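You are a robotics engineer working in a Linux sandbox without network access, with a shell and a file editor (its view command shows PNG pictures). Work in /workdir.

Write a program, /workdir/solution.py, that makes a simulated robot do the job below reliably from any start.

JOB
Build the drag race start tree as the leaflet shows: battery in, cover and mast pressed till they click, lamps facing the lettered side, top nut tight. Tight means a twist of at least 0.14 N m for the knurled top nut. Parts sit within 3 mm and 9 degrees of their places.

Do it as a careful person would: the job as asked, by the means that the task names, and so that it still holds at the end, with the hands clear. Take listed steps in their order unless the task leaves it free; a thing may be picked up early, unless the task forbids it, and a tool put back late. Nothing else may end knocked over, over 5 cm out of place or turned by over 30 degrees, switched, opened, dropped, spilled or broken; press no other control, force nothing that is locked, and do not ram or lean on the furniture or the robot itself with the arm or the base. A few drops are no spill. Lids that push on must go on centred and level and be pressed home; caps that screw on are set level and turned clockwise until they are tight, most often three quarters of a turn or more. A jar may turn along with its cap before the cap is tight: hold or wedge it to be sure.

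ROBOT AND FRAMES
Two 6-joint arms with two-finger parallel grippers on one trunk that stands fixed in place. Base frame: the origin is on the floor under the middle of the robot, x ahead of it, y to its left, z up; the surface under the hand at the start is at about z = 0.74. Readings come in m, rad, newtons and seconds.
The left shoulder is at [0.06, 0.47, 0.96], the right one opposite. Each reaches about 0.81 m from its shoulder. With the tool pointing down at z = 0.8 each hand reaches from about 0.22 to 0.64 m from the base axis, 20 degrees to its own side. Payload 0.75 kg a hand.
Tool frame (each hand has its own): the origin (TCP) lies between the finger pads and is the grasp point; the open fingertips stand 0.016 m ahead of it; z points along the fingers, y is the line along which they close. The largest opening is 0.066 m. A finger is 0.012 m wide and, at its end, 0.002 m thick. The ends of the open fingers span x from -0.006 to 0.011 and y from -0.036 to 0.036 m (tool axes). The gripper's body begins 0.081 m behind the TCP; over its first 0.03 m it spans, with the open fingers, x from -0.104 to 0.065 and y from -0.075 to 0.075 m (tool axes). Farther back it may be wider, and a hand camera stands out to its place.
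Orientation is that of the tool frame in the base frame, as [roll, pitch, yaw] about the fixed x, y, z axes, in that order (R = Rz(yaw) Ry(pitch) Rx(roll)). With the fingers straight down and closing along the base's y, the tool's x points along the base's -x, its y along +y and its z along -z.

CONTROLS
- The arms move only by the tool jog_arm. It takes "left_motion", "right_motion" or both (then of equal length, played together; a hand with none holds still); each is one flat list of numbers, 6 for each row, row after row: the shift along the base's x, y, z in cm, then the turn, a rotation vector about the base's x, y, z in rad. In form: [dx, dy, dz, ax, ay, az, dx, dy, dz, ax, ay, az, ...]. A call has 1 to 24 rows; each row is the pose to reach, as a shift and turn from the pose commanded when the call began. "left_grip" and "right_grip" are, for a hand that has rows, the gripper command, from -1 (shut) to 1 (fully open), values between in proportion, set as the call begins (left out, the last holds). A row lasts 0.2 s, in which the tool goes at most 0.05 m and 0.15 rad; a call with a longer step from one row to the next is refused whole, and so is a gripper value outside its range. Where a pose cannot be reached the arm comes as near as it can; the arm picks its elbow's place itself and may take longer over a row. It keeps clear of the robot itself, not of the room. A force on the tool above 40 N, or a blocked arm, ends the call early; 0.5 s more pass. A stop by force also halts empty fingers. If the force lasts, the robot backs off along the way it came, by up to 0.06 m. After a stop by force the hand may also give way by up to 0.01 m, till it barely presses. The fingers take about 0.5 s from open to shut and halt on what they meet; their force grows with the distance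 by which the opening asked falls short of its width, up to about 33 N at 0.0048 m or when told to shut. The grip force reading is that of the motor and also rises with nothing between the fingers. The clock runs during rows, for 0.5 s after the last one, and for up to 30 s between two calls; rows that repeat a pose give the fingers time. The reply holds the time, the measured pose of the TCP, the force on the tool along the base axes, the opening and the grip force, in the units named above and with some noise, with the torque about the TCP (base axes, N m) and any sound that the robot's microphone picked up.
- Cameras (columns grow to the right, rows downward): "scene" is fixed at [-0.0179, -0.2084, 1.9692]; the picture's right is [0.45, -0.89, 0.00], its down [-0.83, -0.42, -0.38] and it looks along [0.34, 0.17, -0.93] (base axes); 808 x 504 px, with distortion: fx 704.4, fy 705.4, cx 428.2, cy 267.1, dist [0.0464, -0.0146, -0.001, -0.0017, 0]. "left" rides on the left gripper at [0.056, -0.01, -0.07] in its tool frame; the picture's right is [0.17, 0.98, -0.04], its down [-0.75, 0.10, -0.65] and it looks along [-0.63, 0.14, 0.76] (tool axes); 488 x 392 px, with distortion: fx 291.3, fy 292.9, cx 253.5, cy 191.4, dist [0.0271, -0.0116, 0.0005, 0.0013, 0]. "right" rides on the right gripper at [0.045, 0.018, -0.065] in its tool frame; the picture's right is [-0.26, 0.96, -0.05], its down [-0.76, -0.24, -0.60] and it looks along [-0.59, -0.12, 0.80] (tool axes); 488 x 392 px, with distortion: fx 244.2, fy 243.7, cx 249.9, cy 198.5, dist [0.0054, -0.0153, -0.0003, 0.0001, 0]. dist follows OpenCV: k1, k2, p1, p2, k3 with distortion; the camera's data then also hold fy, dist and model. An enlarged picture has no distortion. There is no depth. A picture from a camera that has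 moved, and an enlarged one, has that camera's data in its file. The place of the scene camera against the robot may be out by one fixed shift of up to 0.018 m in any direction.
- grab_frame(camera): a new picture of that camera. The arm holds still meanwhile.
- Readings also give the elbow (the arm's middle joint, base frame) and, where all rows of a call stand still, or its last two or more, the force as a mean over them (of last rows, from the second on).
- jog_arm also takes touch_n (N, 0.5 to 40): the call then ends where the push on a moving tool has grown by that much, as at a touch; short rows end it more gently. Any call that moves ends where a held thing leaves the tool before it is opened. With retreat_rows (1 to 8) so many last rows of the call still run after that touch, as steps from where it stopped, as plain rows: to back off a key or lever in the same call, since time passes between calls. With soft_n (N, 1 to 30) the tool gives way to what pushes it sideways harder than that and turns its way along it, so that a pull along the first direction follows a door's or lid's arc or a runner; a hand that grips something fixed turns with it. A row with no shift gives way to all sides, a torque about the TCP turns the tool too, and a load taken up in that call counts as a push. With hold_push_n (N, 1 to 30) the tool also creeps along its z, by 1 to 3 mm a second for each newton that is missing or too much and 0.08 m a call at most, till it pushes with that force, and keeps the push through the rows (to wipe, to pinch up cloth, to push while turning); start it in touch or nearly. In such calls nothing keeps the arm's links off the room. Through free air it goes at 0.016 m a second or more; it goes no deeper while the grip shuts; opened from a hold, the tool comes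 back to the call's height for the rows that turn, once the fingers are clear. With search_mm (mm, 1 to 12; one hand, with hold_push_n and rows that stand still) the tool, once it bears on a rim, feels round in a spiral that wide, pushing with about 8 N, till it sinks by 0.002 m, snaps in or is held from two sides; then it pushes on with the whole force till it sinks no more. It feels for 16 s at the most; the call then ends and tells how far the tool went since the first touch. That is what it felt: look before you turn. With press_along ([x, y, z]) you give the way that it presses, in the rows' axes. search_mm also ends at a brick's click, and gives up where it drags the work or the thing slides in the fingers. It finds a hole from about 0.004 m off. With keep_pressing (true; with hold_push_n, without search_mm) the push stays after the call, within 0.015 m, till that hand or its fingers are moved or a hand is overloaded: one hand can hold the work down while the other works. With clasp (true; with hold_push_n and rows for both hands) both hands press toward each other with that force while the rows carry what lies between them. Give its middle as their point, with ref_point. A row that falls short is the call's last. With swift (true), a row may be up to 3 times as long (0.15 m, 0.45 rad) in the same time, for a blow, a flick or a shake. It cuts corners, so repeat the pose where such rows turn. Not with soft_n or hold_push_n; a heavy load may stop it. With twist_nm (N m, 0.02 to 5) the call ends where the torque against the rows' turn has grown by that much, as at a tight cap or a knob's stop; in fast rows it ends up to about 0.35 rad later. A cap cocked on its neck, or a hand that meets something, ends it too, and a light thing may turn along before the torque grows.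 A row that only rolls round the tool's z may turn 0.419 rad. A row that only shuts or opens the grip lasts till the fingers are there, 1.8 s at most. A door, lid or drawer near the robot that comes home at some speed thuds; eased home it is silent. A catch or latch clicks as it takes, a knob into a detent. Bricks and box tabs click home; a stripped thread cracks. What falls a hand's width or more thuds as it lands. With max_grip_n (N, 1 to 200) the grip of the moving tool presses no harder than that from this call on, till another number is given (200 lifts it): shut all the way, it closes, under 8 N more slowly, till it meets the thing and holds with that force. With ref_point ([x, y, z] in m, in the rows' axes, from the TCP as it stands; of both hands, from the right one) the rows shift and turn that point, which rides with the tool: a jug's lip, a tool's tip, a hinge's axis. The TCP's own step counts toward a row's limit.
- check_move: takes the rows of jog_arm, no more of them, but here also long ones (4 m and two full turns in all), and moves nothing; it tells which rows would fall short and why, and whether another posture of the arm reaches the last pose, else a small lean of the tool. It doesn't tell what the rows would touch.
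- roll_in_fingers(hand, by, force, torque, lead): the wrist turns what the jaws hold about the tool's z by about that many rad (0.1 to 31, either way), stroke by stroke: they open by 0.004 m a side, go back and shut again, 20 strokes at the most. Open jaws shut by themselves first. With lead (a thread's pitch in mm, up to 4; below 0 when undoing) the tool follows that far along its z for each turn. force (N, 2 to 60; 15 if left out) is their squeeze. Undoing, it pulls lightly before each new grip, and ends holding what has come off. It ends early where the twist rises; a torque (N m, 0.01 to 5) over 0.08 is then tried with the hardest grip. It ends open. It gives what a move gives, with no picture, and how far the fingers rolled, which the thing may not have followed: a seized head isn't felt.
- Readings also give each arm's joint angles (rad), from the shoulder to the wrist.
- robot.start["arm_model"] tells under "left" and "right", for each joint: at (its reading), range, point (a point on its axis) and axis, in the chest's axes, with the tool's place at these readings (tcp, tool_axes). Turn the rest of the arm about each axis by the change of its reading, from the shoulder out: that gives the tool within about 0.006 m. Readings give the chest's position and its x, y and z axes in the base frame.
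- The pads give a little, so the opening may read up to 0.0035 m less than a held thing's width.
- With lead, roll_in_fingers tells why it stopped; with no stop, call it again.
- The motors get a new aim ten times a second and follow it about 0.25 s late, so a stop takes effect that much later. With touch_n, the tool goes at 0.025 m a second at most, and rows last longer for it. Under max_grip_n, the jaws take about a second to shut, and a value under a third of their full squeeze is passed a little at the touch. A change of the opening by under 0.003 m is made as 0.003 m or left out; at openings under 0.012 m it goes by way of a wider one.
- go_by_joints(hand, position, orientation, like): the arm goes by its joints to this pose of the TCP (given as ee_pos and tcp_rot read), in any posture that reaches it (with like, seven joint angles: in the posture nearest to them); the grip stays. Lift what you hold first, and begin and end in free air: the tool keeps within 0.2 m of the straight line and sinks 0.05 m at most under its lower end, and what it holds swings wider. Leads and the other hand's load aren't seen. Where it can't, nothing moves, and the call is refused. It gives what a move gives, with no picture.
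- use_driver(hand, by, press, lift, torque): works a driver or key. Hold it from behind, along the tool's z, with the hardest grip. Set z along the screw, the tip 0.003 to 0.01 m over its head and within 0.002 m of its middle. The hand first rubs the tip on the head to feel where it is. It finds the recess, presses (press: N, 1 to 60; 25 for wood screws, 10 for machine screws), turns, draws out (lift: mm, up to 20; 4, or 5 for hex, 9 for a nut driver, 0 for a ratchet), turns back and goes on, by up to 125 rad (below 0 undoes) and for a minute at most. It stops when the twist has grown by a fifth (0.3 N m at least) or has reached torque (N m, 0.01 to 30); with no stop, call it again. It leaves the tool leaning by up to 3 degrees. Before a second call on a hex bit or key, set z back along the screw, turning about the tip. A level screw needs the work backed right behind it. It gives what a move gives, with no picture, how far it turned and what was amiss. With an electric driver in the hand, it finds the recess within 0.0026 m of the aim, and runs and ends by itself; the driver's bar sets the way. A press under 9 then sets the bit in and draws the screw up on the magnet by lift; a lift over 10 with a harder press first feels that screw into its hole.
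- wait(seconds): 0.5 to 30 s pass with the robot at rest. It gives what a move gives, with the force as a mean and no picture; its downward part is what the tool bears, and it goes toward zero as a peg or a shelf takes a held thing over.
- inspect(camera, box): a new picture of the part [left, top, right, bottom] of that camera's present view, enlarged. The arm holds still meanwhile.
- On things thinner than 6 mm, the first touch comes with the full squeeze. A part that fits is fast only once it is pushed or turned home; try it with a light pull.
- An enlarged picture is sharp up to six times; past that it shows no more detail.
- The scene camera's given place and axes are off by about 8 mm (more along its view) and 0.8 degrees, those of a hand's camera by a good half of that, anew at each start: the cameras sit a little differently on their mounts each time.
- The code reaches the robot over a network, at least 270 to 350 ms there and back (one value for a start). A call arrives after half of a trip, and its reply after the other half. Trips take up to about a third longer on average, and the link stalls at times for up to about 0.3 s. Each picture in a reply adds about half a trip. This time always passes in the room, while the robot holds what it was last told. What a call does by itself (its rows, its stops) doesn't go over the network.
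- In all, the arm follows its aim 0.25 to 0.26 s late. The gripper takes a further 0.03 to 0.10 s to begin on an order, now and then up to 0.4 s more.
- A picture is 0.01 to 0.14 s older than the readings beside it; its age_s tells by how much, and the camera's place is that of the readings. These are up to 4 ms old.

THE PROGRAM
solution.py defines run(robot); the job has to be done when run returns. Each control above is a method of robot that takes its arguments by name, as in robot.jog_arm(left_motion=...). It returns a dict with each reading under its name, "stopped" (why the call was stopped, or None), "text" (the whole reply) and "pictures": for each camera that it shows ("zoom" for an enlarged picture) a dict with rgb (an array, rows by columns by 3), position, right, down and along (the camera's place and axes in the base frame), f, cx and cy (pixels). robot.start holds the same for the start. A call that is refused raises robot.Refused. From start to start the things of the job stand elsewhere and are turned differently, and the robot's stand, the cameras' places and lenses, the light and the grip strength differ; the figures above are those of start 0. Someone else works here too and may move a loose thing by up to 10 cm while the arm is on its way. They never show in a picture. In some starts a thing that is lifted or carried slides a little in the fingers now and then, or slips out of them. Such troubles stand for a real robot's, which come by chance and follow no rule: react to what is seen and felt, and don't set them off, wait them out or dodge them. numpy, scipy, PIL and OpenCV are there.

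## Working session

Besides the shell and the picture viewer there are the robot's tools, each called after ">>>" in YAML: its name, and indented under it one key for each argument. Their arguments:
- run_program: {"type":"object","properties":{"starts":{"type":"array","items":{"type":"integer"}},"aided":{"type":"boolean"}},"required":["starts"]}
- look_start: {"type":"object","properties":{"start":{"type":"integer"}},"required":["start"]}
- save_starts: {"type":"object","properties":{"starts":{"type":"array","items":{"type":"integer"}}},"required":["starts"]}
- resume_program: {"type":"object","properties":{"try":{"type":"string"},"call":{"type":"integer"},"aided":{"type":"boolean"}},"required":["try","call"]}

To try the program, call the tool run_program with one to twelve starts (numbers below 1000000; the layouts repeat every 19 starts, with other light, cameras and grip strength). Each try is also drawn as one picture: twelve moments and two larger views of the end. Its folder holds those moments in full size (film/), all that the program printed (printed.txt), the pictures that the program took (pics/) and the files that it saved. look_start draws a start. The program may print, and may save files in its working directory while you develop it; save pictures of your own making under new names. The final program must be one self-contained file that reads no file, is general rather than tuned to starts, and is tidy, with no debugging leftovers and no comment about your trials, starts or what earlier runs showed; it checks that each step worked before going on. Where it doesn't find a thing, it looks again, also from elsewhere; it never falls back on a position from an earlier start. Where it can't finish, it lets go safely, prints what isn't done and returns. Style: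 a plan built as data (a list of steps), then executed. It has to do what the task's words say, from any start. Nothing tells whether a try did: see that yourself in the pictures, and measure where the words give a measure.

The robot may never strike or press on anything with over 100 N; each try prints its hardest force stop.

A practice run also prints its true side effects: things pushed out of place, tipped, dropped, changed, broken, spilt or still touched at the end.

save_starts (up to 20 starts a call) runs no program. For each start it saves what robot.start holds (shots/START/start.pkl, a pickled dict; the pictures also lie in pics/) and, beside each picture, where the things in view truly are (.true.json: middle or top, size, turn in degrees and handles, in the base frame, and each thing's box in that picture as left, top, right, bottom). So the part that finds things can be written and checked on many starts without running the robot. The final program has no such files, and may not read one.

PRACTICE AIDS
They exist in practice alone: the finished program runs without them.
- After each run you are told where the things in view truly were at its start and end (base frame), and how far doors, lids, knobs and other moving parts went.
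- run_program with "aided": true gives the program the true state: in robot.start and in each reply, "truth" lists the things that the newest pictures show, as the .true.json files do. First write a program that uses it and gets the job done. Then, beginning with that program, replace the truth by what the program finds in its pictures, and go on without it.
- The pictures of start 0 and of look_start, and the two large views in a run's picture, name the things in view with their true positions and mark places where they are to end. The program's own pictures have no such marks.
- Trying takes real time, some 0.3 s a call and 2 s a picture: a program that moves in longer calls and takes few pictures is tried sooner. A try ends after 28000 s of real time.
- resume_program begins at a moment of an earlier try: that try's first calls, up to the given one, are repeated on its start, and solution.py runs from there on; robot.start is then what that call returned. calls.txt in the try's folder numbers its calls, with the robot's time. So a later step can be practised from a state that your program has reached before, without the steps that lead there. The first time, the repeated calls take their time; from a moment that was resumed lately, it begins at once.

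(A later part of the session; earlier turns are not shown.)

```bash
cd /workdir && cat src/f_bench.py
```

```text
# ---------------------------------------------------------------- the bench: what lies where
# The world frame is the mat's: z up from its surface, x along its grid and away from the robot.

TABLE_GUESS = 0.74
WORK_AREA = np.array(list(product(np.linspace(0.2, 0.65, 16), np.linspace(-0.46, 0.44, 31), (0.02,))))
MAT_RIM = 22 * MM               # from the outermost crossings of the grid to the mat's edge
TABLE = np.eye(4), ((-1, -1, -1), (1, 1, 0))
THROAT = 91 * MM                # how far the mast may pass the underside of a held pod


class Part:
    """One thing of the kit: its seat on the base and the height there at which it first meets the tree, in mm."""

    def __init__(self, name, kind, tint=None, seat=(0, 0, 0), mouth=0.0):
        self.name, self.kind, self.tint = name, kind, tint
        self.nominal_seat, self.nominal_entry = np.array(seat) * MM, (mouth - seat[2]) * MM
        self.pose = None
        self.seen_tint = np.zeros(3)
        self.seated = False
        self.resize(1.0)

    def resize(self, scale):
        self.scale = scale
        self.shape = self.kind.shape.placed(scale=scale)
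        self.boxes = np.array(self.kind.boxes) * MM * scale
        self.seat, self.entry = shift(*self.nominal_seat * scale), self.nominal_entry * scale
        self.release = max(0.0, self.entry - THROAT)
        self.corners = np.array(list(product(*zip(self.boxes[:, 0].min(0), self.boxes[:, 1].max(0)))))
        self.middle = self.boxes[0].mean(0)
        self.twins = np.array([upright((0, 0, 0), yaw) for yaw in np.arange(0, 6.28, max(self.kind.period, np.pi / 6))])

    @property
    def place(self):
        return apply(self.pose, self.middle)

    def rests(self):
        """The poses in which it can lie on the table with its middle over the origin; upright first."""
        turns = [(0, 0, 0), (QUARTER, 0, 0), (-QUARTER, 0, 0), (np.pi, 0, 0), (0, QUARTER, 0), (0, -QUARTER, 0)]
        return [self.lying(turn(vector), (0, 0)) for vector in turns]

    def lying(self, axes, spot):
        return frame(axes, np.r_[spot - (axes @ self.middle)[:2], -(self.corners @ axes[2]).min()])


def tint_at(view, part, pose, blockers=()):
    """The colour of a part's paint against the mat's grey, as a vector that grows with saturation."""
    points = np.array(part.kind.paint).reshape(-1, 3) * MM * part.scale
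    points = apply(pose, points[~hidden(apply(inverse(pose), view.eye), points, part.shape.solids, -0.2 * MM)])
    points = points[view.shows(points) & ~hidden(view.eye, points, blockers, MM)]
    if not len(points):
        return np.zeros(3)
    tints = np.log((view.colours(points) + 20) / (view.cache["grey"] + 20))
    tints -= tints.mean(1, keepdims=True)
    return tints[np.argsort(norm(tints))[len(tints) // 2:]].mean(0)


def tint_match(tint, name):
    """Above zero where a measured tint is the named colour."""
    along = tint @ TINTS[name]
    return 0.12 - norm(tint) if name == "white" else along - 2 * norm(tint - along * np.array(TINTS[name])) - 0.04


def part_spheres(part, pose):
    """Small spheres that fill a part's boxes."""
    points = [list(product(*(np.linspace(a + 2 * MM, b - 2 * MM, 2 + int((b - a) / 0.02)) for a, b in box.T)))
              for box in part.boxes]
    points = apply(pose, np.vstack(points))
    return np.c_[points, np.full(len(points), 2 * MM)]


class Obstacles:
    """Boxes, each given by a pose and its two corners in that pose's frame."""

    def __init__(self, boxes):
        self.into = np.array([inverse(pose @ shift(*np.mean(corners, 0))) for pose, corners in boxes])
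        self.halves = np.array([np.ptp(corners, axis=0) / 2 for _, corners in boxes])

    def distance(self, points):
        local = (points @ self.into[:, :3, :3].reshape(-1, 3).T).reshape(points.shape[:-1] + (-1, 3))
        beyond = np.abs(local + self.into[:, :3, 3]) - self.halves
        return (norm(np.maximum(beyond, 0)) + np.minimum(beyond.max(-1), 0)).min(-1)

    def room(self, arm, q, spheres):
        """For each posture, the gap that is left round the forearm and the spheres that ride with the tool."""
        elbows, wrists, tools = arm.calibration.links(q)
        centres = spheres[:, :3] @ np.swapaxes(tools[:, :3, :3], 1, 2) + tools[:, None, :3, 3]
        return np.minimum((self.distance(centres) - spheres[:, 3]).min(1),
                          self.distance(np.linspace(elbows, wrists, 8)).min(0) - 50 * MM)


class Bench:
    """Finds the mat and the parts on it, and keeps track of them."""

    def __init__(self, link, arms, parts):
        self.link, self.arms = link, arms
        self.base, self.block = Part("base", BASE, "amber"), Part("mast holder", BLOCK)
        self.parts = [self.base, self.block, *parts]
        self.mast = next(part for part in parts if part.kind is MAST)
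        self.held = None
        self.sized = False
        self.refuted = []      # (kind, pose) of finds that a closer look did not bear out
        self.bare = np.zeros((0, 3))
        self.scene_given = View(link.start["pictures"]["scene"]).given
        self._set_stand(shift(z=-TABLE_GUESS))

    def _set_stand(self, stand):
        self.stand, self.scene = stand, stand @ self.scene_given
        for arm in self.arms:
            arm.calibration.stand = stand

    def standing(self, *but):
        return [part for part in self.parts if part.pose is not None and part is not self.held and part not in but]

    def tree(self):
        return [part for part in self.parts if part.seated or part is self.base]

    def whole(self, part):
        """The parts that move as one with this one, each with its pose in this one's frame."""
        return [(other, other.seat) for other in self.tree()] if part is self.base else [(part, np.eye(4))]

    def shape_of(self, part):
        return sum((other.shape.placed(pose) for other, pose in self.whole(part)), Shape())

    def put(self, part, pose):
        for other, within in self.whole(part):
            other.pose = None if pose is None else pose @ within

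    def missing(self):
        return [part for part in self.parts if part.pose is None and not part.seated]

    def solids(self, *but):
        return [solid for part in self.standing(*but) for solid in part.shape.placed(part.pose).solids]

    # ---- the scene camera

    def _scene_views(self, points):
        """The scene camera's whole view and enlarged tiles that cover the points."""
        whole = self.link.picture("scene", self.scene)
        pixels = whole.project(points[whole.shows(points)])
        size = whole.size * np.clip(whole.pixels_per_mm(points.mean(0)) / 2.2, 1 / 6, 1) / 1.15
        counts = np.ceil(np.ptp(pixels, axis=0) / size / 1.08).astype(int)
        views = [whole]
        for corner in product(*map(np.linspace, pixels.min(0), pixels.max(0) - size, counts)):
            if ((pixels >= corner) & (pixels <= corner + size)).all(1).sum() > 2:
                rays = whole.rays(np.array([corner, corner + size]))
                views.append(self.link.picture("scene", self.scene, apply(self.scene, rays)))
        return views

    def find_mat(self):
        """Lay the world frame on the mat's grid; gives an overhead view of the mat."""
        views = self._scene_views(WORK_AREA)
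        lines = [np.concatenate(part) for part in zip(*map(grid_lines, views[1:]))]
        found = grid_pose(lines, upright((0, 0, 0), -grid_heading(lines, self.scene)) @ self.scene)
        if found is None:
            raise Trouble("the mat is not to be seen")
        stand, middle = found @ inverse(self.scene_given), np.array([0.4, 0, TABLE_GUESS])
        self._set_stand(upright(apply(stand, middle), yaw_of(stand)) @ shift(*-middle))
        self.scene = found
        for view in views:
            view.pose = self.scene
        area = (0.05, -0.6), (0.8, 0.65)
        self.bare = bare_mat(overhead(views, *area), *area)
        self.low, self.high = self.bare.min(0)[:2] - MAT_RIM, self.bare.max(0)[:2] + MAT_RIM
        return self.overview(views)

    @property
    def area(self):
        """The part of the table on which things are looked for."""
        return self.low - (0.02, 0.11), self.high + (0.0, 0.01)

    def overview(self, views=None):
        low, high = self.area[0] - 0.06, self.area[1] + 0.12
        if views is None:
            views = self._scene_views(np.array(list(product(*np.linspace(*self.area, 12).T, (0.0, 0.08)))))
        view = overhead(views, low, high)
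        view.cache["grey"] = np.median(view.colours(self.bare[views[0].shows(self.bare)]), 0)
        return view

    # ---- finding parts in an overhead view

    def _candidates(self, view, part, rests, wanted, effort):
        """Fits of a part at the likeliest free places, the best first."""
        others = Obstacles([TABLE] + [(other.pose, box) for other in self.standing() for box in other.boxes])
        sights, shape = [(view, self.solids())], self.shape_of(part)
        loose = ON_TABLE if self.sized else ON_TABLE[:6] + (0.05,)
        found = []
        for rest in rests:
            period = part.kind.period if abs(rest[2, 2]) > 0.5 else 2 * np.pi
            raised = apply(rest, part.corners)[:, 2].min() > MM
            area = (self.base.place[:2] - 0.07, self.base.place[:2] + 0.07) if raised else self.area
            tried = []
            for pose in sweep(view, part.shape, rest, *area, period):
                place = apply(pose, part.middle)
                if others.distance(place) > 3 * MM and all(norm(place - other) > 0.018 for other in tried):
                    tried.append(place)
                    for flip in np.arange(0, period - 0.001, np.pi):
                        start = upright(place, flip) @ shift(*-place) @ pose
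                        found.append(fit(sights, shape, start, loose, reaches=WIDE_REACHES))
                        if effort > 1 and found[-1].share < 0.7 and part.kind not in (BASE, BLOCK):
                            found.append(best_fit(sights, shape, [found[-1].pose], LEANING))
                if len(tried) > wanted + 3:
                    break
        least = 0.4 if len(self.whole(part)) > 1 else max(0.65 - 0.05 * effort, 0.5)
        best = []
        for one in sorted(found, key=merit, reverse=True):
            if (one.share > least and one.count > 30 and others.distance(part_spheres(part, one.pose)[:, :3]).min() > -2 * MM
                    and (part.kind is POD or not part.tint or tint_at(view, part, one.pose) @ TINTS[part.tint] > 0.12)
                    and sum(kind is part.kind and norm((pose - one.pose)[:3, 3]) < 8 * MM for kind, pose in self.refuted) < 2
                    and all(norm(apply(one.pose - other.pose, part.middle)) > 0.02 for other in best)):
                best.append(one)
        return best

    def find(self, view, effort=0):
        """Look for the missing parts: upright on the table, and with more effort on any face or on the base."""
        for kind in (POD, BASE, COVER, BLOCK, BATTERY, NUT, MAST):
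            wanted = [part for part in self.missing() if part.kind is kind]
            if wanted and kind is MAST and self.block.pose is not None and self._holds_mast(view, self.block.pose):
                self.mast.pose = self.block.pose @ shift(z=BLOCK_FLOOR * MM * self.block.scale)
            elif wanted and (effort or kind is not MAST):
                self._find_kind(view, wanted, effort)

    def _find_kind(self, view, wanted, effort):
        part = wanted[0]
        rests = part.rests()[:2 if part.kind is MAST else 4 if part.kind is NUT else 6]
        found = self._candidates(view, part, rests[:1], len(wanted), effort)
        if found and not self.sized and part.kind is POD:
            self.sized = True
            for other in self.parts:
                other.resize(float(np.median([one.scale for one in found[:3]])))
            return self._find_kind(view, wanted, effort)
        if effort and part.kind not in (BASE, BLOCK) and sum(one.share > 0.8 for one in found) < len(wanted):
            if self.base.pose is not None:
                rests += [shift(z=PLATE_TOP * MM * part.scale) @ rest for rest in rests]
            found = self._candidates(view, part, rests, len(wanted), effort)
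        if part.kind is BLOCK and not effort:
            found = [one for one in found if self._holds_mast(view, one.pose)]
        if found and part.kind is POD:
            self.name_pods(wanted, [(one.pose, tint_at(view, part, one.pose)) for one in found[:len(wanted)]])
        elif found:
            self.put(part, found[0].pose)

    @staticmethod
    def name_pods(pods, sightings):
        """Share out (pose, tint) pairs among the pods by their colours; a tie changes nothing."""
        scores = np.array([[tint_match(tint, pod.tint) + 1e-3 * (pose is pod.pose) for pose, tint in sightings]
                           for pod in pods])
        for pod, one in zip(*linear_sum_assignment(scores, maximize=True)):
            pods[pod].pose, pods[pod].seen_tint = sightings[one] if scores[pod, one] > -0.25 else (None, np.zeros(3))

    def _holds_mast(self, view, holder):
        pose = holder @ shift(z=BLOCK_FLOOR * MM * self.block.scale)
        sights = [(view, self.solids() + self.block.shape.placed(holder).solids)]
        return fit(sights, self.mast.shape, pose, (MM, MM, FIXED, 0.01, 0.01, 0.02, FIXED)).share > 0.35

    def review(self, view, effort):
        """Look anew for what is missing or no longer lies where it did; what is merely hidden keeps its place."""
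        doubted = [(part, part.pose) for part in self.standing(self.block, *self.tree()) if
                   fit([(view, self.solids(part))], part.shape, part.pose, ON_TABLE, reaches=WIDE_REACHES).share < 0.5]
        for part, _ in doubted:
            part.pose = None
        self.find(view)
        for part, pose in doubted:
            if part.pose is None:
                part.pose = pose
        self.find(view, effort)

    # ---- the hand cameras

    def calibrate_camera(self, arm):
        """Find how the camera sits on the hand from the fingertips in its pictures."""
        sights = []
        for width in (36 * MM, FULL_WIDTH):
            arm.grip(width, rows=2)
            view = arm.picture(apply(arm.pose, rectangle(22, width / MM / 2 + 18, 5) * MM))
            view.pose = arm.mount
            sights.append((view, finger_shape(arm.width)))
        axes = arm.mount[:3, :3].T
        offsets = np.vstack([lattice(15 * MM, MM, *axes[:2]) + axes[2] * depth for depth in np.linspace(-18, 18, 13) * MM])
        scores = sum(matches(view, shape, np.eye(4), offsets, 1.0, count=60) for view, shape in sights)
        found = fit([(view, ()) for view, _ in sights], [shape for _, shape in sights], shift(*offsets[scores.argmax()]),
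                    CAMERA_SLACK, prior=np.eye(4))
        if found.share > 0.5:
            arm.mount, arm.mount_known = inverse(found.pose) @ arm.mount, True

    def look(self, arm):
        """A picture of the hand's camera, placed by the mat's grid; the arm's calibration learns from it."""
        if not arm.mount_known and self.held is None:
            self.calibrate_camera(arm)
        view = arm.picture()
        bare = self.bare[view.shows(self.bare) & ~hidden(view.eye, self.bare, self.in_hand_solids(arm), 0)]
        found = grid_pose(grid_lines(view, self.low, self.high), view.pose)
        if found is None and len(bare) > 30:
            nearest = bare[np.argsort(norm(bare - view.eye))[:150]]
            found = grid_pose(grid_lines(arm.picture(nearest), self.low, self.high), view.pose)
        if found is not None:
            expected, view.pose = view.pose, found
            doubt = arm.calibration.uncertainty(arm.q) + 2.5 * MM
            cells = lattice(min(2.5 * doubt, 0.06), GRID)
            things = sum((part.shape.placed(part.pose) for part in self.standing()), Shape())
            scores = matches(view, things, np.eye(4), cells, 1.2, self.in_hand_solids(arm), 300)
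            scores -= 0.02 * (norm((view.eye - cells - expected[:3, 3])[:, :2]) / doubt) ** 2
            view.pose = shift(*-cells[scores.argmax()]) @ view.pose
            surprise = gap(expected, view.pose)
            if abs(surprise[2]) < 3 * doubt and norm(surprise[3:]) < 15 * doubt:
                arm.calibration.learn(arm.q, view.pose @ inverse(arm.mount))
            else:
                view.pose = expected
        view.cache["grey"] = np.median(view.colours(bare) if len(bare) else view.rgb.reshape(-1, 3), 0)
        return view

    def in_hand_solids(self, arm, *but):
        shape = finger_solids(arm.width)
        if self.held is not None and self.held not in but:
            shape += self.held.shape.placed(arm.load)
        return shape.placed(arm.pose).solids

    def sights(self, arm, views, *but):
        blockers = self.in_hand_solids(arm, *but) + self.solids(*but)
        return [(view, blockers) for view in views]

    def refit(self, arm, part, views):
        """Put right the pose of a thing that lies about where it is expected; it is forgotten if it is not there."""
        members = [other for other, _ in self.whole(part)]
        shape, sights = self.shape_of(part), self.sights(arm, views, *members)
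        flips = (0, np.pi) if part.kind is POD else (0,)
        starts = [upright(part.place, flip) @ shift(*-part.place) @ part.pose for flip in flips]
        for reach, swing in ((12 * MM, 0.1), (25 * MM, 0.6)):
            starts += [seek(views[0], shape, start, reach, swing, blockers=sights[0][1]) for start in starts[:len(flips)]]
            found = best_fit(sights, shape, starts, ON_TABLE)
            if found.share > (0.5 if part is self.base else 0.7):
                break
        if part is self.base and found.count < 40:
            return False
        if part is not self.base and found.share < 0.6:
            found = best_fit(sights, shape, [found.pose], LEANING)
        if found.share < (0.35 if len(members) > 1 else 0.52):
            self.refuted.append((part.kind, part.pose))
            self.put(part, None)
            return False
        self.put(part, found.pose)
        if part.kind is POD:
            part.seen_tint = max(part.seen_tint, tint_at(views[0], part, part.pose, sights[0][1]), key=norm)
            pods = [pod for pod in self.standing() if pod.kind is POD and not pod.seated]
            self.name_pods(pods, [(pod.pose, pod.seen_tint) for pod in pods])
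        return part.pose is not None

    def refit_held(self, arm, views):
        """Measure how the held part sits in the fingers."""
        part, tool = self.held, arm.pose
        sights, expected = self.sights(arm, views, part), tool @ arm.load
        loose = (3 * MM, 0.5 * MM, 2 * MM, 0.02, 0.05, 0.02, FIXED)
        found = best_fit(sights, part.shape, [expected], loose, tool[:3, :3], expected)
        slid = seek(views[0], part.shape, expected, 18 * MM, 0.5, tool[:3, [2, 0, 1]], sights[0][1])
        slid = best_fit(sights, part.shape, [slid], loose, tool[:3, :3])
        if slid.share > found.share + 0.08:
            found = slid
        if found.share > 0.45:
            arm.load = inverse(tool) @ found.pose

    def mouth(self, part):
        """The tree, in the base's frame, with only those edges that lie round the place where the part goes in."""
        shape = self.shape_of(self.base)
        away = shape.rows[:, :3] - part.seat[:3, 3] - part.entry * UP
        shape.rows = shape.rows[(norm(away[:, :2]) < norm(part.corners[0, :2]) + 13 * MM) & (away[:, 2] > -25 * MM)]
        return shape

    def mouth_error(self, arm, part, views):
        """How far the place where the part goes in lies from where the tree's pose has it."""
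        found = best_fit(self.sights(arm, views, *self.tree()), self.mouth(part), [self.base.pose],
                         (2 * MM, 2 * MM, 0.15 * MM, FIXED, FIXED, 0.03, FIXED), prior=self.base.pose)
        place = part.seat[:3, 3] + part.entry * UP
        return (apply(found.pose, place) - apply(self.base.pose, place)) * (found.share > 0.4)

    def find_in_seat(self, arm, part, views):
        """The pose of a part that was let go in or over its seat, or None if it is not to be seen there."""
        seat, sights = self.base.pose @ part.seat, self.sights(arm, views, part)
        loose = (2 * MM,) * 3 + (0.03,) * 3 + (FIXED,)
        found = best_fit(sights, part.shape, [seat, shift(z=4 * MM) @ seat], loose)
        if found.share < 0.7:
            rises = np.outer(np.arange(0, part.entry + 2 * MM, MM), UP)
            caught = shift(*rises[matches(views[0], part.shape, seat, rises, 1.2, sights[0][1]).argmax()]) @ seat
            askew = seek(views[0], part.shape, shift(z=part.entry) @ seat, 15 * MM, 0.4, blockers=sights[0][1])
            other = best_fit(sights, part.shape, [caught, askew], LEANING)
            found = other if other.share > found.share + 0.1 else found
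        return found.pose if found.share > 0.5 else None
```

```bash
cd /workdir && cat src/g_plan.py; cat dev/hooks.py
```

```text
# ---------------------------------------------------------------- choosing grasps, places and paths

HOVER = 45 * MM                 # the hand looks, and lifts to, this far over a grasp
LEAD_IN = 17 * MM               # a part is lined up this far over the place where it goes in
SLIDE_COST = 4.0                # of sliding the base at all
CARRY_COST = 3.0                # of carrying a thing once more, as against an awkward grasp
STEEPEST = {NUT: 0.1, MAST: 1.1}    # how far the hand may lean as it puts such a part in
LEAFLET_LEAN = np.radians(22)


@dataclass
class Move:
    """One way to take a part from where it lies to a goal. Grasp and hold are the tool in the part's frame."""
    arm: Arm
    part: Part
    grasp: np.ndarray
    hold: np.ndarray
    width: float
    opening: float
    goal: np.ndarray
    cost: float


def cheapest(moves):
    return min((move for move in moves if move is not None), key=lambda move: move.cost, default=None)


@lru_cache(maxsize=None)
def grasps(kind, scale):
    """Arrays of grasps, of the same grasps with the fingers square to the part, of widths and of costs."""
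    rows = []
    back = shift(*-TIP * (0.2 if kind is NUT else 1, 1, 1))      # the nut has to lie on the wrist's own axis
    for way, width, point, most, cost in kind.grips:
        for pitch, lean, flip in product(np.radians(np.arange(-most, most + 1, 15)), (0, -0.2, 0.2), (0, np.pi)):
            hold = frame(about_z(way - QUARTER + flip) @ DOWN @ turn((0, pitch, 0)), np.array(point) * MM * scale)
            rows.append((hold @ frame(turn((lean, 0, 0))) @ back, hold @ back, width * MM * scale, cost + 20 * abs(lean)))
    return tuple(map(np.array, zip(*rows)))


def hover_height(part):
    return 2 * HOVER if part.kind is MAST else HOVER


class Planner:
    """Decides which arm takes a part, how, where it may be set down, and the way there."""

    def __init__(self, bench):
        self.bench = bench
        self.site = None       # where the base is to be moved

    @property
    def base_pose(self):
        return self.bench.base.pose if self.site is None else self.site

    def boxes(self, part, ahead=False):
        """The other things: as they lie now, or as they will when it is the part's turn."""
        parts, boxes = self.bench.parts, []
        for other in parts:
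            built = ahead and other is not self.bench.block and parts.index(other) < parts.index(part)
            pose = self.base_pose @ other.seat if built else other.pose
            if other is not part and pose is not None:
                boxes += [(pose, box) for box in other.boxes]
        return boxes

    def track(self):
        """The base's plate all along the way to its site."""
        base = self.bench.base
        return [(pose, base.boxes[0]) for pose in np.linspace(base.pose, self.base_pose, 1 if self.site is None else 12)]

    def obstacles(self, part, ahead=False):
        """The other things, the table, the leaflet behind the mat, what stands beside it, and the robot's chest."""
        low, high = self.bench.low, self.bench.high
        return Obstacles(self.boxes(part, ahead) + [
            TABLE,
            (frame(turn((0, LEAFLET_LEAN, 0)), (high[0] + 0.01, 0, 0)), ((0, -1, 0), (0.2, 1, 0.31))),
            (np.eye(4), ((0, -1, 0), (1, min(low[1], high[1] - 0.54) - 0.06, 0.095))),
            (self.bench.stand, ((-0.2, -0.35, 0), (0.18, 0.35, 0.85)))])

    def inset(self, points):
        """How far inside the mat's edge points lie."""
        return np.minimum(points[..., :2] - self.bench.low, self.bench.high - points[..., :2]).min(-1)

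    def strain(self, arm, tools):
        """How awkward tool poses are for the arm and for its camera; infinite out of reach."""
        q = arm.calibration.joints(tools)
        tilt = np.arccos(np.clip(-tools[..., 2, 2], -1, 1))
        fine = ((q > arm.chain.limits[:, 0] + 0.12) & (q < arm.chain.limits[:, 1] - 0.12)).all(-1)
        cameras = tools @ arm.mount
        sight = unit(cameras[..., :3, 2] - 0.25 * cameras[..., :3, 1])      # over the fingers
        fine &= (q[..., 2] > 0.42) & (q[..., 4] > 0.3) & (np.abs(q[..., 3]) < 1.5) & (tilt < 1.07) & (sight[..., 2] < -0.35)
        spot = cameras[..., :3, 3] - sight * cameras[..., 2:3, 3] / np.minimum(sight[..., 2:], -0.1)
        cost = (2 * tilt + 5 * tilt ** 2 + 1.5 * np.maximum(0.9 - q[..., 2], 0) + 0.1 * np.abs(q[..., 5])
                + 0.5 * np.clip(-self.inset(spot) / 0.05, 0, 1) + 8 * np.maximum(sight[..., 2] + 0.85, 0))
        return np.where(fine, cost, np.inf)

    def transfer(self, arm, part, start, goals, worth, around, fitting=False):
        """The cheapest move to one of the goals, each with its own added cost, among the obstacles round either end."""
        picks, holds, widths, costs = grasps(part.kind, part.scale)
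        above = np.array([shift(z=rise) for rise in (0, hover_height(part))])
        over = np.array([shift(z=rise) for rise in (part.release, part.entry + LEAD_IN)]) if fitting else above
        if fitting:
            costs = np.where((holds[:, 2, 2] < -np.cos(STEEPEST.get(part.kind, 0.3))) & (costs < CARRY_COST), costs, np.inf)
        costs = costs + self.strain(arm, above[:, None] @ start @ picks).max(0)
        best = None
        for k in np.argsort(costs):
            if costs[k] + worth.min() >= (np.inf if best is None else best.cost):
                break
            totals = costs[k] + worth + self.strain(arm, over[:, None] @ goals @ holds[k]).max(0)
            for spare in (14 * MM, 8 * MM):
                opening = min(widths[k] + spare, FULL_WIDTH)
                spheres = hand_spheres(opening)
                room = around[0].room(arm, arm.calibration.joints(above @ start @ picks[k]), spheres).min()
                for g in np.argsort(totals)[:8 if room > MM and opening > widths[k] + 3 * MM else 0]:
                    if totals[g] >= (np.inf if best is None else best.cost):
                        break
                    there = around[1].room(arm, arm.calibration.joints(over @ goals[g] @ holds[k]), spheres).min()
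                    cost = totals[g] + 4 * MM / room + 8 * MM / (opening - widths[k])
                    if there > 0 and (best is None or cost < best.cost):
                        best = Move(arm, part, picks[k], holds[k], widths[k], opening, goals[g], cost)
        return best

    def fitting(self, part, start=None, around=None):
        """The best move that takes the part straight to its seat."""
        goals = self.base_pose @ part.seat @ part.twins
        around = around or self.obstacles(part, ahead=True)
        return cheapest(self.transfer(arm, part, part.pose if start is None else start, goals, np.zeros(len(goals)),
                                      (around, around), fitting=True) for arm in self.bench.arms)

    def spots(self, merit_of, count):
        """The best places on the mat by some merit, a little apart from each other."""
        spots = np.array(list(product(*map(np.arange, self.bench.low, self.bench.high, (0.01, 0.01)), (0.01,))))
        spots = spots[np.argsort(-merit_of(spots))]
        for _ in range(count):
            yield spots[0, :2]
            spots = spots[norm(spots - spots[0]) > 0.03]

    def ferrying(self, part):
        """The best move to a free spot from which the part can be fitted; one that lies upside down gets half way."""
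        now, ahead = self.obstacles(part), self.obstacles(part, ahead=True)
        things = Obstacles(self.boxes(part) + self.boxes(part, ahead=True) + self.track())
        socket = apply(self.base_pose, self.bench.mast.seat[:3, 3])
        builder = min(self.bench.arms, key=lambda arm: norm(arm.shoulder - socket))
        half_way = part.pose[2, 2] < -0.3
        on_side = half_way or part.kind is MAST
        moves = []
        for arm in self.bench.arms:
            if self.strain(arm, part.pose @ grasps(part.kind, part.scale)[0]).min() == np.inf:
                continue

            def merit_of(spots):
                own, other = (norm((spots - one.shoulder)[:, :2]) for one in (arm, builder))
                return (np.minimum(things.distance(spots), 0.06) + np.minimum(self.inset(spots), 0.055)
                        + 0.3 * np.minimum(norm(spots - socket), 0.12) - 0.02 * norm(spots - part.place)
                        - 0.2 * np.maximum(own - 0.55, 0) - np.maximum(own - 0.66, 0) - np.maximum(other - 0.55, 0))

            goals, worth = [], []
            for spot, yaw in product(self.spots(merit_of, 8), np.arange(0, 6 if on_side else part.kind.period - 0.001, np.pi / 6)):
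                goal = part.lying(about_z(yaw) @ turn((-QUARTER * on_side, 0, 0)), spot)
                points = part_spheres(part, goal)[:, :3]
                room = min(things.distance(points).min(), self.inset(points).min() + 5 * MM)
                onward = None if half_way or room < 10 * MM else self.fitting(part, goal, ahead)
                if onward or ((half_way or self.site is not None) and room >= 10 * MM):
                    goals.append(goal)
                    worth.append(20 * MM / room + (onward.cost if onward else 2 * CARRY_COST))
            if goals:
                moves.append(self.transfer(arm, part, part.pose, np.array(goals), np.array(worth), (now, now)))
        return cheapest(moves)

    def shut_in(self, part):
        """Whether the growing tree will keep both hands from taking the part where it lies."""
        around = (self.obstacles(part, ahead=True),) * 2
        return not any(self.transfer(arm, part, part.pose, part.pose[None], np.zeros(1), around) for arm in self.bench.arms)

    def in_the_way(self):
        """The things that the base would come too near on the way to its site."""
        track = self.track()
        here, swept = Obstacles(track[:1]), Obstacles(track)
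        things = ((part, part_spheres(part, part.pose)[:, :3]) for part in self.bench.standing(*self.bench.tree()))
        return [part for part, points in things if swept.distance(points).min() < min(18 * MM, here.distance(points).min() - MM)]

    def work_left(self):
        """The cost of fitting all loose parts with the base at its site."""
        total, blocked = 0.0, self.in_the_way()
        for part in self.bench.standing(self.bench.block, *self.bench.tree()):
            around = self.obstacles(part, ahead=True)
            direct = None if part in blocked else self.fitting(part, None, around)
            costs = [direct.cost if direct else np.inf]
            if part.kind is not MAST and costs[0] > CARRY_COST:
                nearby = self.fitting(part, shift(z=part.release) @ self.base_pose @ part.seat, around)
                costs.append(nearby.cost + CARRY_COST if nearby else np.inf)
            total += min(costs)
            if total == np.inf:
                break
        return total

    def sliding(self):
        """The move that slides the base to its site."""
        base, around = self.bench.base, self.obstacles(self.bench.base)
        return cheapest(self.transfer(arm, base, base.pose, self.site[None], np.zeros(1), (around, around))
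                        for arm in self.bench.arms)

    def choose_site(self):
        """Set the site to the nearest place where the tree is easy to build; None if the base may stay."""
        bench, base = self.bench, self.bench.base
        self.site = None
        best = self.work_left() - SLIDE_COST, None
        builder = min(bench.arms, key=lambda arm: norm(arm.shoulder - bench.mast.place))
        ways = lattice(0.4, 0.015)
        reach = norm((apply(base.pose, bench.mast.seat[:3, 3]) + ways - builder.shoulder)[:, :2])
        inset = self.inset(apply(base.pose, base.corners) + ways[:, None]).min(1)
        sites = []
        for way in ways[(reach > 0.33) & (reach < 0.535) & (inset > 5 * MM)]:
            self.site = shift(*way) @ base.pose
            blocked = self.in_the_way()
            if bench.block not in blocked:
                sites.append((30 * norm(way) + len(blocked), self.site))
        for cost, self.site in sorted(sites, key=lambda entry: entry[0])[:40]:
            move = self.sliding() if best[1] is None or cost < min(sites, key=lambda entry: entry[0])[0] + 0.5 else None
            if move is not None:
                best = min(best, (cost + move.cost + self.work_left(), self.site), key=lambda entry: entry[0])
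        self.site = best[1]

    def lookouts(self, arm):
        """Poses from which the hand's camera looks over the mat."""
        low, high = self.bench.low + 0.06, self.bench.high - 0.1
        near = np.clip(arm.shoulder[:2], low, high)
        for spot, swing, height in ((near, 0, 0.25), ((high[0], near[1]), 0.3, 0.22), ((low + high) / 2, -0.7, 0.23)):
            way = spot - arm.shoulder[:2]
            spot = arm.shoulder[:2] + unit(way) * np.clip(norm(way), 0.3, 0.5)
            way = (low + high) / 2 + (0.05, 0) - spot
            yield frame(about_z(np.arctan2(way[1], way[0]) - swing * np.sign(arm.chain.shoulder[1])) @ DOWN, (*spot, height))

    def viewpoint(self, arm, tool):
        """A pose near the tool's from which the camera sees, past the held part, the place where that goes in."""
        part = self.bench.held
        mouth, around = self.bench.mouth(part), self.obstacles(part)
        in_hand = finger_solids(arm.width) + part.shape.placed(arm.load)
        spheres = np.vstack([hand_spheres(arm.width), part_spheres(part, arm.load)])
        ways = np.array(list(product((12, 0, -12, -24, -36, -48), (0, -15, 15, -30, 30)))) * MM @ unit(tool[:2, :2].T)
        poses = np.array([shift(*way, rise) @ tool for way, rise in product(ways, (0, 20 * MM))])
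        view, seen = View(self.bench.link.start["pictures"][arm.name]), np.zeros(len(poses))
        for k, pose in enumerate(poses):
            view.pose = pose @ arm.mount
            rows = mouth.seen(view.eye, self.bench.base.pose, in_hand.placed(pose, 1.08).solids)
            seen[k] = rows[view.shows(apply(self.bench.base.pose, rows[:, :3]), 20), 9].sum()
        q = arm.calibration.joints(poses)
        seen[(q[:, 2] < 0.3) | (around.room(arm, q, spheres) < 4 * MM)] = 0
        return poses[np.argmax(seen / (seen.max() + 1) - 6 * norm((poses - tool)[:, :3, 3]))]

    def workable(self, arm, seat):
        """Whether the held part, as it now sits in the fingers, can be brought to this seat."""
        part = self.bench.held
        tools = np.array([shift(z=rise) for rise in (part.release, part.entry + 9 * MM)]) @ seat @ inverse(arm.load)
        q = arm.calibration.joints(tools)
        return (q[:, 2].min() > 0.3 and self.obstacles(part).room(arm, q, hand_spheres(arm.width)).min() > -2 * MM
                and np.pi - tilt_of(tools[0]) < STEEPEST.get(part.kind, 0.3) + 0.2)

    @staticmethod
    def raised(arm, pose, height):
        """A tool pose lifted to a height, and drawn in if that takes it out of reach."""
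        pose = shift(z=max(height - pose[2, 3], 0)) @ pose
        wrist = pose[:3, 3] - arm.chain.hand * pose[:3, 2] - arm.shoulder
        return shift(*-unit(wrist[:2]) * max(norm(wrist[:2]) - np.sqrt(0.597 ** 2 - wrist[2] ** 2), 0)) @ pose

    def path(self, arm, goal):
        """Joint readings that lead over everything in the way: high with an empty hand, else as low as is safe."""
        held = self.bench.held
        spheres = hand_spheres(arm.width if held else FULL_WIDTH)
        if held:
            spheres = np.vstack([spheres, part_spheres(held, arm.load)])
        around, ends = self.obstacles(held), np.array([arm.pose, goal])
        best = -np.inf, None
        levels = np.arange(0.06 if held else 0.22, 0.36, 0.04)
        for heights in sorted(product(levels, levels), key=sum):
            first, last = (self.raised(arm, *end) for end in zip(ends, heights))
            rise = arm.line(first, 0.02)
            path = np.vstack([rise, arm.arc(rise[-1], arm.calibration.joints(last)), arm.line(goal, 0.02, last)])
            dense = np.linspace(path[:-1], path[1:], 2, endpoint=False).reshape(-1, 6)
            away = norm(arm.calibration.tool(dense)[:, None, :3, 3] - ends[:, :3, 3])
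            wanted = around.room(arm, arm.calibration.joints(ends), spheres) - 3 * MM + 0.1 * away
            spare = (around.room(arm, dense, spheres) - np.minimum(wanted.min(1), 15 * MM)).min()
            best = max(best, (spare, path), key=lambda entry: entry[0])
            if spare >= 0:
                break
        return best[1]

# ---------------- dev hooks (not in the final program)
import pickle as _pk, time as _time, os as _os, traceback as _tb, copy as _copy
np.set_printoptions(precision=2,suppress=True,linewidth=170)
_R=[None]; _B=[None]; _ST={}; _OUT=[None]; _print=print; _SUM=[]
RESUME=globals().get('RESUME')
def _state():
    b=_B[0]; P=b.bench.parts
    def enc(v):
        if isinstance(v,Part): return ('@part',P.index(v))
        if isinstance(v,Arm): return ('@arm',b.arms.index(v))
        if isinstance(v,Move): return ('@move',{k:enc(x) for k,x in v.__dict__.items()})
        if isinstance(v,Kind): return ('@kind',[p.kind for p in P].index(v))
        if isinstance(v,list): return [enc(x) for x in v]
        if isinstance(v,tuple): return tuple(enc(x) for x in v)
        return v.copy() if isinstance(v,np.ndarray) and v.size<700 else v
    return [{k:enc(v) for k,v in o.__dict__.items() if not isinstance(v,(Link,Bench,Planner,Chain,Calibration,Shape,_Rec)) and k not in('start','readings','twins','corners','boxes')} for o in _objs(b)]
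def _objs(b): return [b,b.link,b.bench,b.planner,*b.arms,*[a.calibration for a in b.arms],*b.bench.parts]
def _restore(b,st):
    P=list(b.bench.parts); A=list(b.arms)
    def dec(v):
        if isinstance(v,tuple) and len(v)==2 and isinstance(v[0],str) and v[0][:1]=='@':
            return P[v[1]] if v[0]=='@part' else A[v[1]] if v[0]=='@arm' else P[v[1]].kind if v[0]=='@kind' else Move(**{k:dec(x) for k,x in v[1].items()})
        if isinstance(v,list): return [dec(x) for x in v]
        if isinstance(v,tuple): return tuple(dec(x) for x in v)
        return v
    for o,d in zip(_objs(b),st): o.__dict__.update({k:dec(v) for k,v in d.items()})
    for p in P: p.resize(p.scale)
class _Rec:
    def __init__(s,robot):
        s.robot=robot; s.log=[]; s.start=robot.start; s.Refused=robot.Refused; s.n0=0; s.add('start',{},robot.start); s.truth=[]
    def add(s,name,kw,r):
        q={k:v for k,v in r.items() if k!='pictures'}
        q['pictures']={c:{k:v for k,v in p.items() if k!='rgb'} for c,p in r.get('pictures',{}).items()}
        s.log.append((name,kw,q))
    def __getattr__(s,name):
        def f(**kw):
            if _B[0] and hasattr(_B[0],'move'): _ST.setdefault(N(),_state())
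            r=getattr(s.robot,name)(**kw); s.add(name,kw,r)
            if name=='inspect' and r.get('truth'): s.truth=r['truth']
            if name!='inspect':
                ex=[l for l in r['text'].split('\n') if not l.startswith(('time:','left_','right_','chest ','left joints allow','right joints allow','stops so far'))]
                if ex or r['stopped']: say(f'   !{name}:',r['stopped'],'|',' / '.join(ex)[:400])
            return r
        return f
def N(): return len(_R[0].log)-1+_R[0].n0
def say(*a): _print(f'[{N()}]',*a,file=_OUT[0],flush=True)
def print(*a):
    say('PRINT',*a)
    if a[0].startswith(('END','Not done')): _print(f'[{N()}]',a[0][:50])
def mmr(g): return np.round(np.r_[g[:3]*1000,np.degrees(g[3:])],1)
def draw(view,items,name):
    im=view.rgb[:,:,::-1].copy()
    for (sh,pose,bl),col in zip(items,((255,0,255),(255,255,0),(0,255,0))):
        pts=apply(pose,sh.seen(view.eye,pose,bl)[:,:3]); pts=pts[view.shows(pts)]
        for p in view.project(pts): cv2.circle(im,tuple(np.round(p*16).astype(int).tolist()),11,col,-1,cv2.LINE_AA,4)
    cv2.imwrite(f'dbg_{N():04d}_{name}.jpg',im,[cv2.IMWRITE_JPEG_QUALITY,90])
def _wrap(cls,name,after=None,before=None):
    if not hasattr(cls,name): return
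    old=getattr(cls,name)
    def f(self,*a,**k):
        c=before(self,*a,**k) if before else None
        r=old(self,*a,**k)
        if after: after(self,r,c,*a,**k)
        return r
    setattr(cls,name,f)
_fit=fit; _F=[]
_bf=best_fit; _INB=[0]
def fit(*a,**k):
    r=_fit(*a,**k)
    if not _INB[0]: _F.append((r,a[0],a[1])); del _F[:-12]
    return r
def best_fit(*a,**k):
    _INB[0]=1; r=_bf(*a,**k); _INB[0]=0; _F.append((r,a[0],a[1])); del _F[:-12]; return r
def _fs(): return ' '.join('%.2f/%d'%(r.share,r.count) for r,_,_ in _F)
def _dr(name):
    if _F:
        r,S,sh=max(_F,key=lambda e:e[0].share); draw(S[-1][0],[(sh,r.pose,S[-1][1])],name.replace(' ','_'))
def _pre(x): _F.clear(); return x
def _desc(m): return None if m is None else '%s %s w%d tilt%d%s cost%.1f'%(m.part.name,m.arm.name,m.width*1000/m.part.scale,round(np.degrees(np.pi-tilt_of(m.grasp))),'L' if (m.grasp!=m.hold).any() else '',m.cost)
_wrap(Calibration,'learn',before=lambda s,q,t:say('    learn',mmr(gap(s.tool(q),t)),'unc %.1f'%(s.uncertainty(q)*1000)))
_wrap(Bench,'refit',lambda s,r,c,arm,p,*a,**k:(say('  refit',p.name,r,_fs(),mmr(gap(c,p.pose)) if p.pose is not None else None),_dr('refit_'+p.name)),lambda s,arm,p,*a,**k:_pre(p.pose))
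_wrap(Bench,'refit_held',lambda s,r,c,arm,*a:(say('  held',s.held.name,_fs(),mmr(gap(c,arm.load))),_dr('held')),lambda s,arm,*a:_pre(arm.load))
_wrap(Bench,'mouth_error',lambda s,r,c,*a:(say('  mouth',_fs(),np.round(r*1000,1)),_dr('mouth')),lambda s,*a:_pre(s.base.pose))
_wrap(Bench,'find_in_seat',lambda s,r,c,arm,p,*a:(say('  SEAT',p.name,_fs(),None if r is None else mmr(gap(s.base.pose@p.seat,r))),_dr('seat')),lambda s,*a:_pre(0))
_wrap(Bench,'calibrate_camera',lambda s,r,c,arm:say('  mount',arm.name,_fs(),mmr(gap(c,arm.mount))),lambda s,arm:_pre(arm.mount))
_wrap(Bench,'_candidates',lambda s,r,c,v,p,*a:say('  cand',p.name,' '.join('%.2f/%d'%(x.share,x.count) for x in r)))
_wrap(Bench,'find',lambda s,r,c,v,*a,**k:(say('find: missing',[p.name for p in s.missing()],'scale %.3f'%s.base.scale),draw(v,[(sum((p.shape.placed(p.pose) for p in s.standing()),Shape()),np.eye(4),())],'find')))
_wrap(Builder,'take_hold',lambda s,r,c,m:say('gripped w %.1f'%(m.arm.width*1000),m.arm.reading('grip_force')),lambda s,m:say('PICK',_desc(m)))
_wrap(Builder,'set_down',before=lambda s,g:say('SETDOWN',s.bench.held.name,mmr(gap(s.bench.held.pose,g))))
_wrap(Builder,'press_home',before=lambda s,p:say('PRESSHOME'))
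_wrap(Arm,'drag',lambda s,r,c,w:say('  dragged',mmr(gap(c,s.pose)),s.reading('ft_force')),lambda s,w:(say('DRAG',w*1000),s.pose)[1])
_wrap(Builder,'turn_nut',lambda s,r,c,be:say('  TWIST %.2f'%r,be,'idle %.2f'%np.median(s.moments[:60] or [0]),np.array(s.moments[max(c,len(s.moments)-12):]) if r>0.08 else ''),lambda s,be:len(s.moments))
_wrap(Builder,'search',before=lambda s,*a:say('SEARCH'))
_IN=[0]
def _hb(s,*a,**k): _IN[0]=1; _F.clear(); return N()
def _ha(s,r,c,goal,point=TIP,*a,**k): _IN[0]=0; say('  home_in',N()-c,'calls',mmr(gap(goal@shift(*point),s.pose@shift(*point))))
_wrap(Arm,'home_in',_ha,_hb)
def _sl(s,r,c,*a,**k):
    b=_B[0]
    if not _IN[0] and b.bench.held is not None and hasattr(b,'twin') and b.bench.base.pose is not None:
        g=gap(b.over_seat(0),s.pose@s.load)
        if norm(g[:2])<0.02 and c!='press 0': say('    ',c,mmr(g),'F',s.reading('ft_force'),'w %.1f'%(s.width*1000))
    elif c.startswith('press') and int(c[6:])>9: say('    ',c,np.round((apply(s.pose,TIP)-b.over_seat(0)[:3,3])*1000,1),'F',s.reading('ft_force'),'w %.1f'%(s.width*1000))
_wrap(Arm,'glide',lambda s,r,c,*a,**k:_sl(s,r,'glide') if k.get('touching') else None)
_wrap(Arm,'lower',_sl,lambda s,*a,**k:'lower')
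_wrap(Arm,'press',_sl,lambda s,f,*a,**k:'WIGGLE' if a else 'press %d'%-f[2])
_wrap(Builder,'__init__',before=lambda s,*a:_B.__setitem__(0,s))
_co=carry_out
def carry_out(b,step):
    say('=====',step.task,'t=%.0f'%b.link.readings['time']); _ST[N()]=_state(); return _co(b,step)
_run=run
def run(robot):
    _OUT[0]=open('trace.txt','w'); _R[0]=R=_Rec(robot); t0=_time.time()
    try:
        if RESUME:
            d,R.n0=RESUME; R.start=_pk.load(open(f'/workdir/runs/{d}/start.pkl','rb')); plan=make_plan()
            b=Builder(R,[s.part for s in plan if s.part]); _restore(b,_pk.load(open(f'/workdir/runs/{d}/states.pkl','rb'))[R.n0])
            L=_pk.load(open(f'/workdir/runs/{d}/log.pkl','rb')); b.link.readings=robot.start if 'left_ee_pos' in robot.start else [r for _,_,r in L[:R.n0+1] if 'left_ee_pos' in r][-1]
            experiment(b,plan)
        else: _run(R)
    except Exception: say(_tb.format_exc()); raise
    finally:
        print('END real %.0f s cpu %.0f s'%(_time.time()-t0,_time.process_time()),'pics',sum(n=='inspect' for n,_,_ in R.log))
        _pk.dump(R.log,open('log.pkl','wb')); _pk.dump(_ST,open('states.pkl','wb')); _pk.dump(R.start,open('start.pkl','wb'))
```

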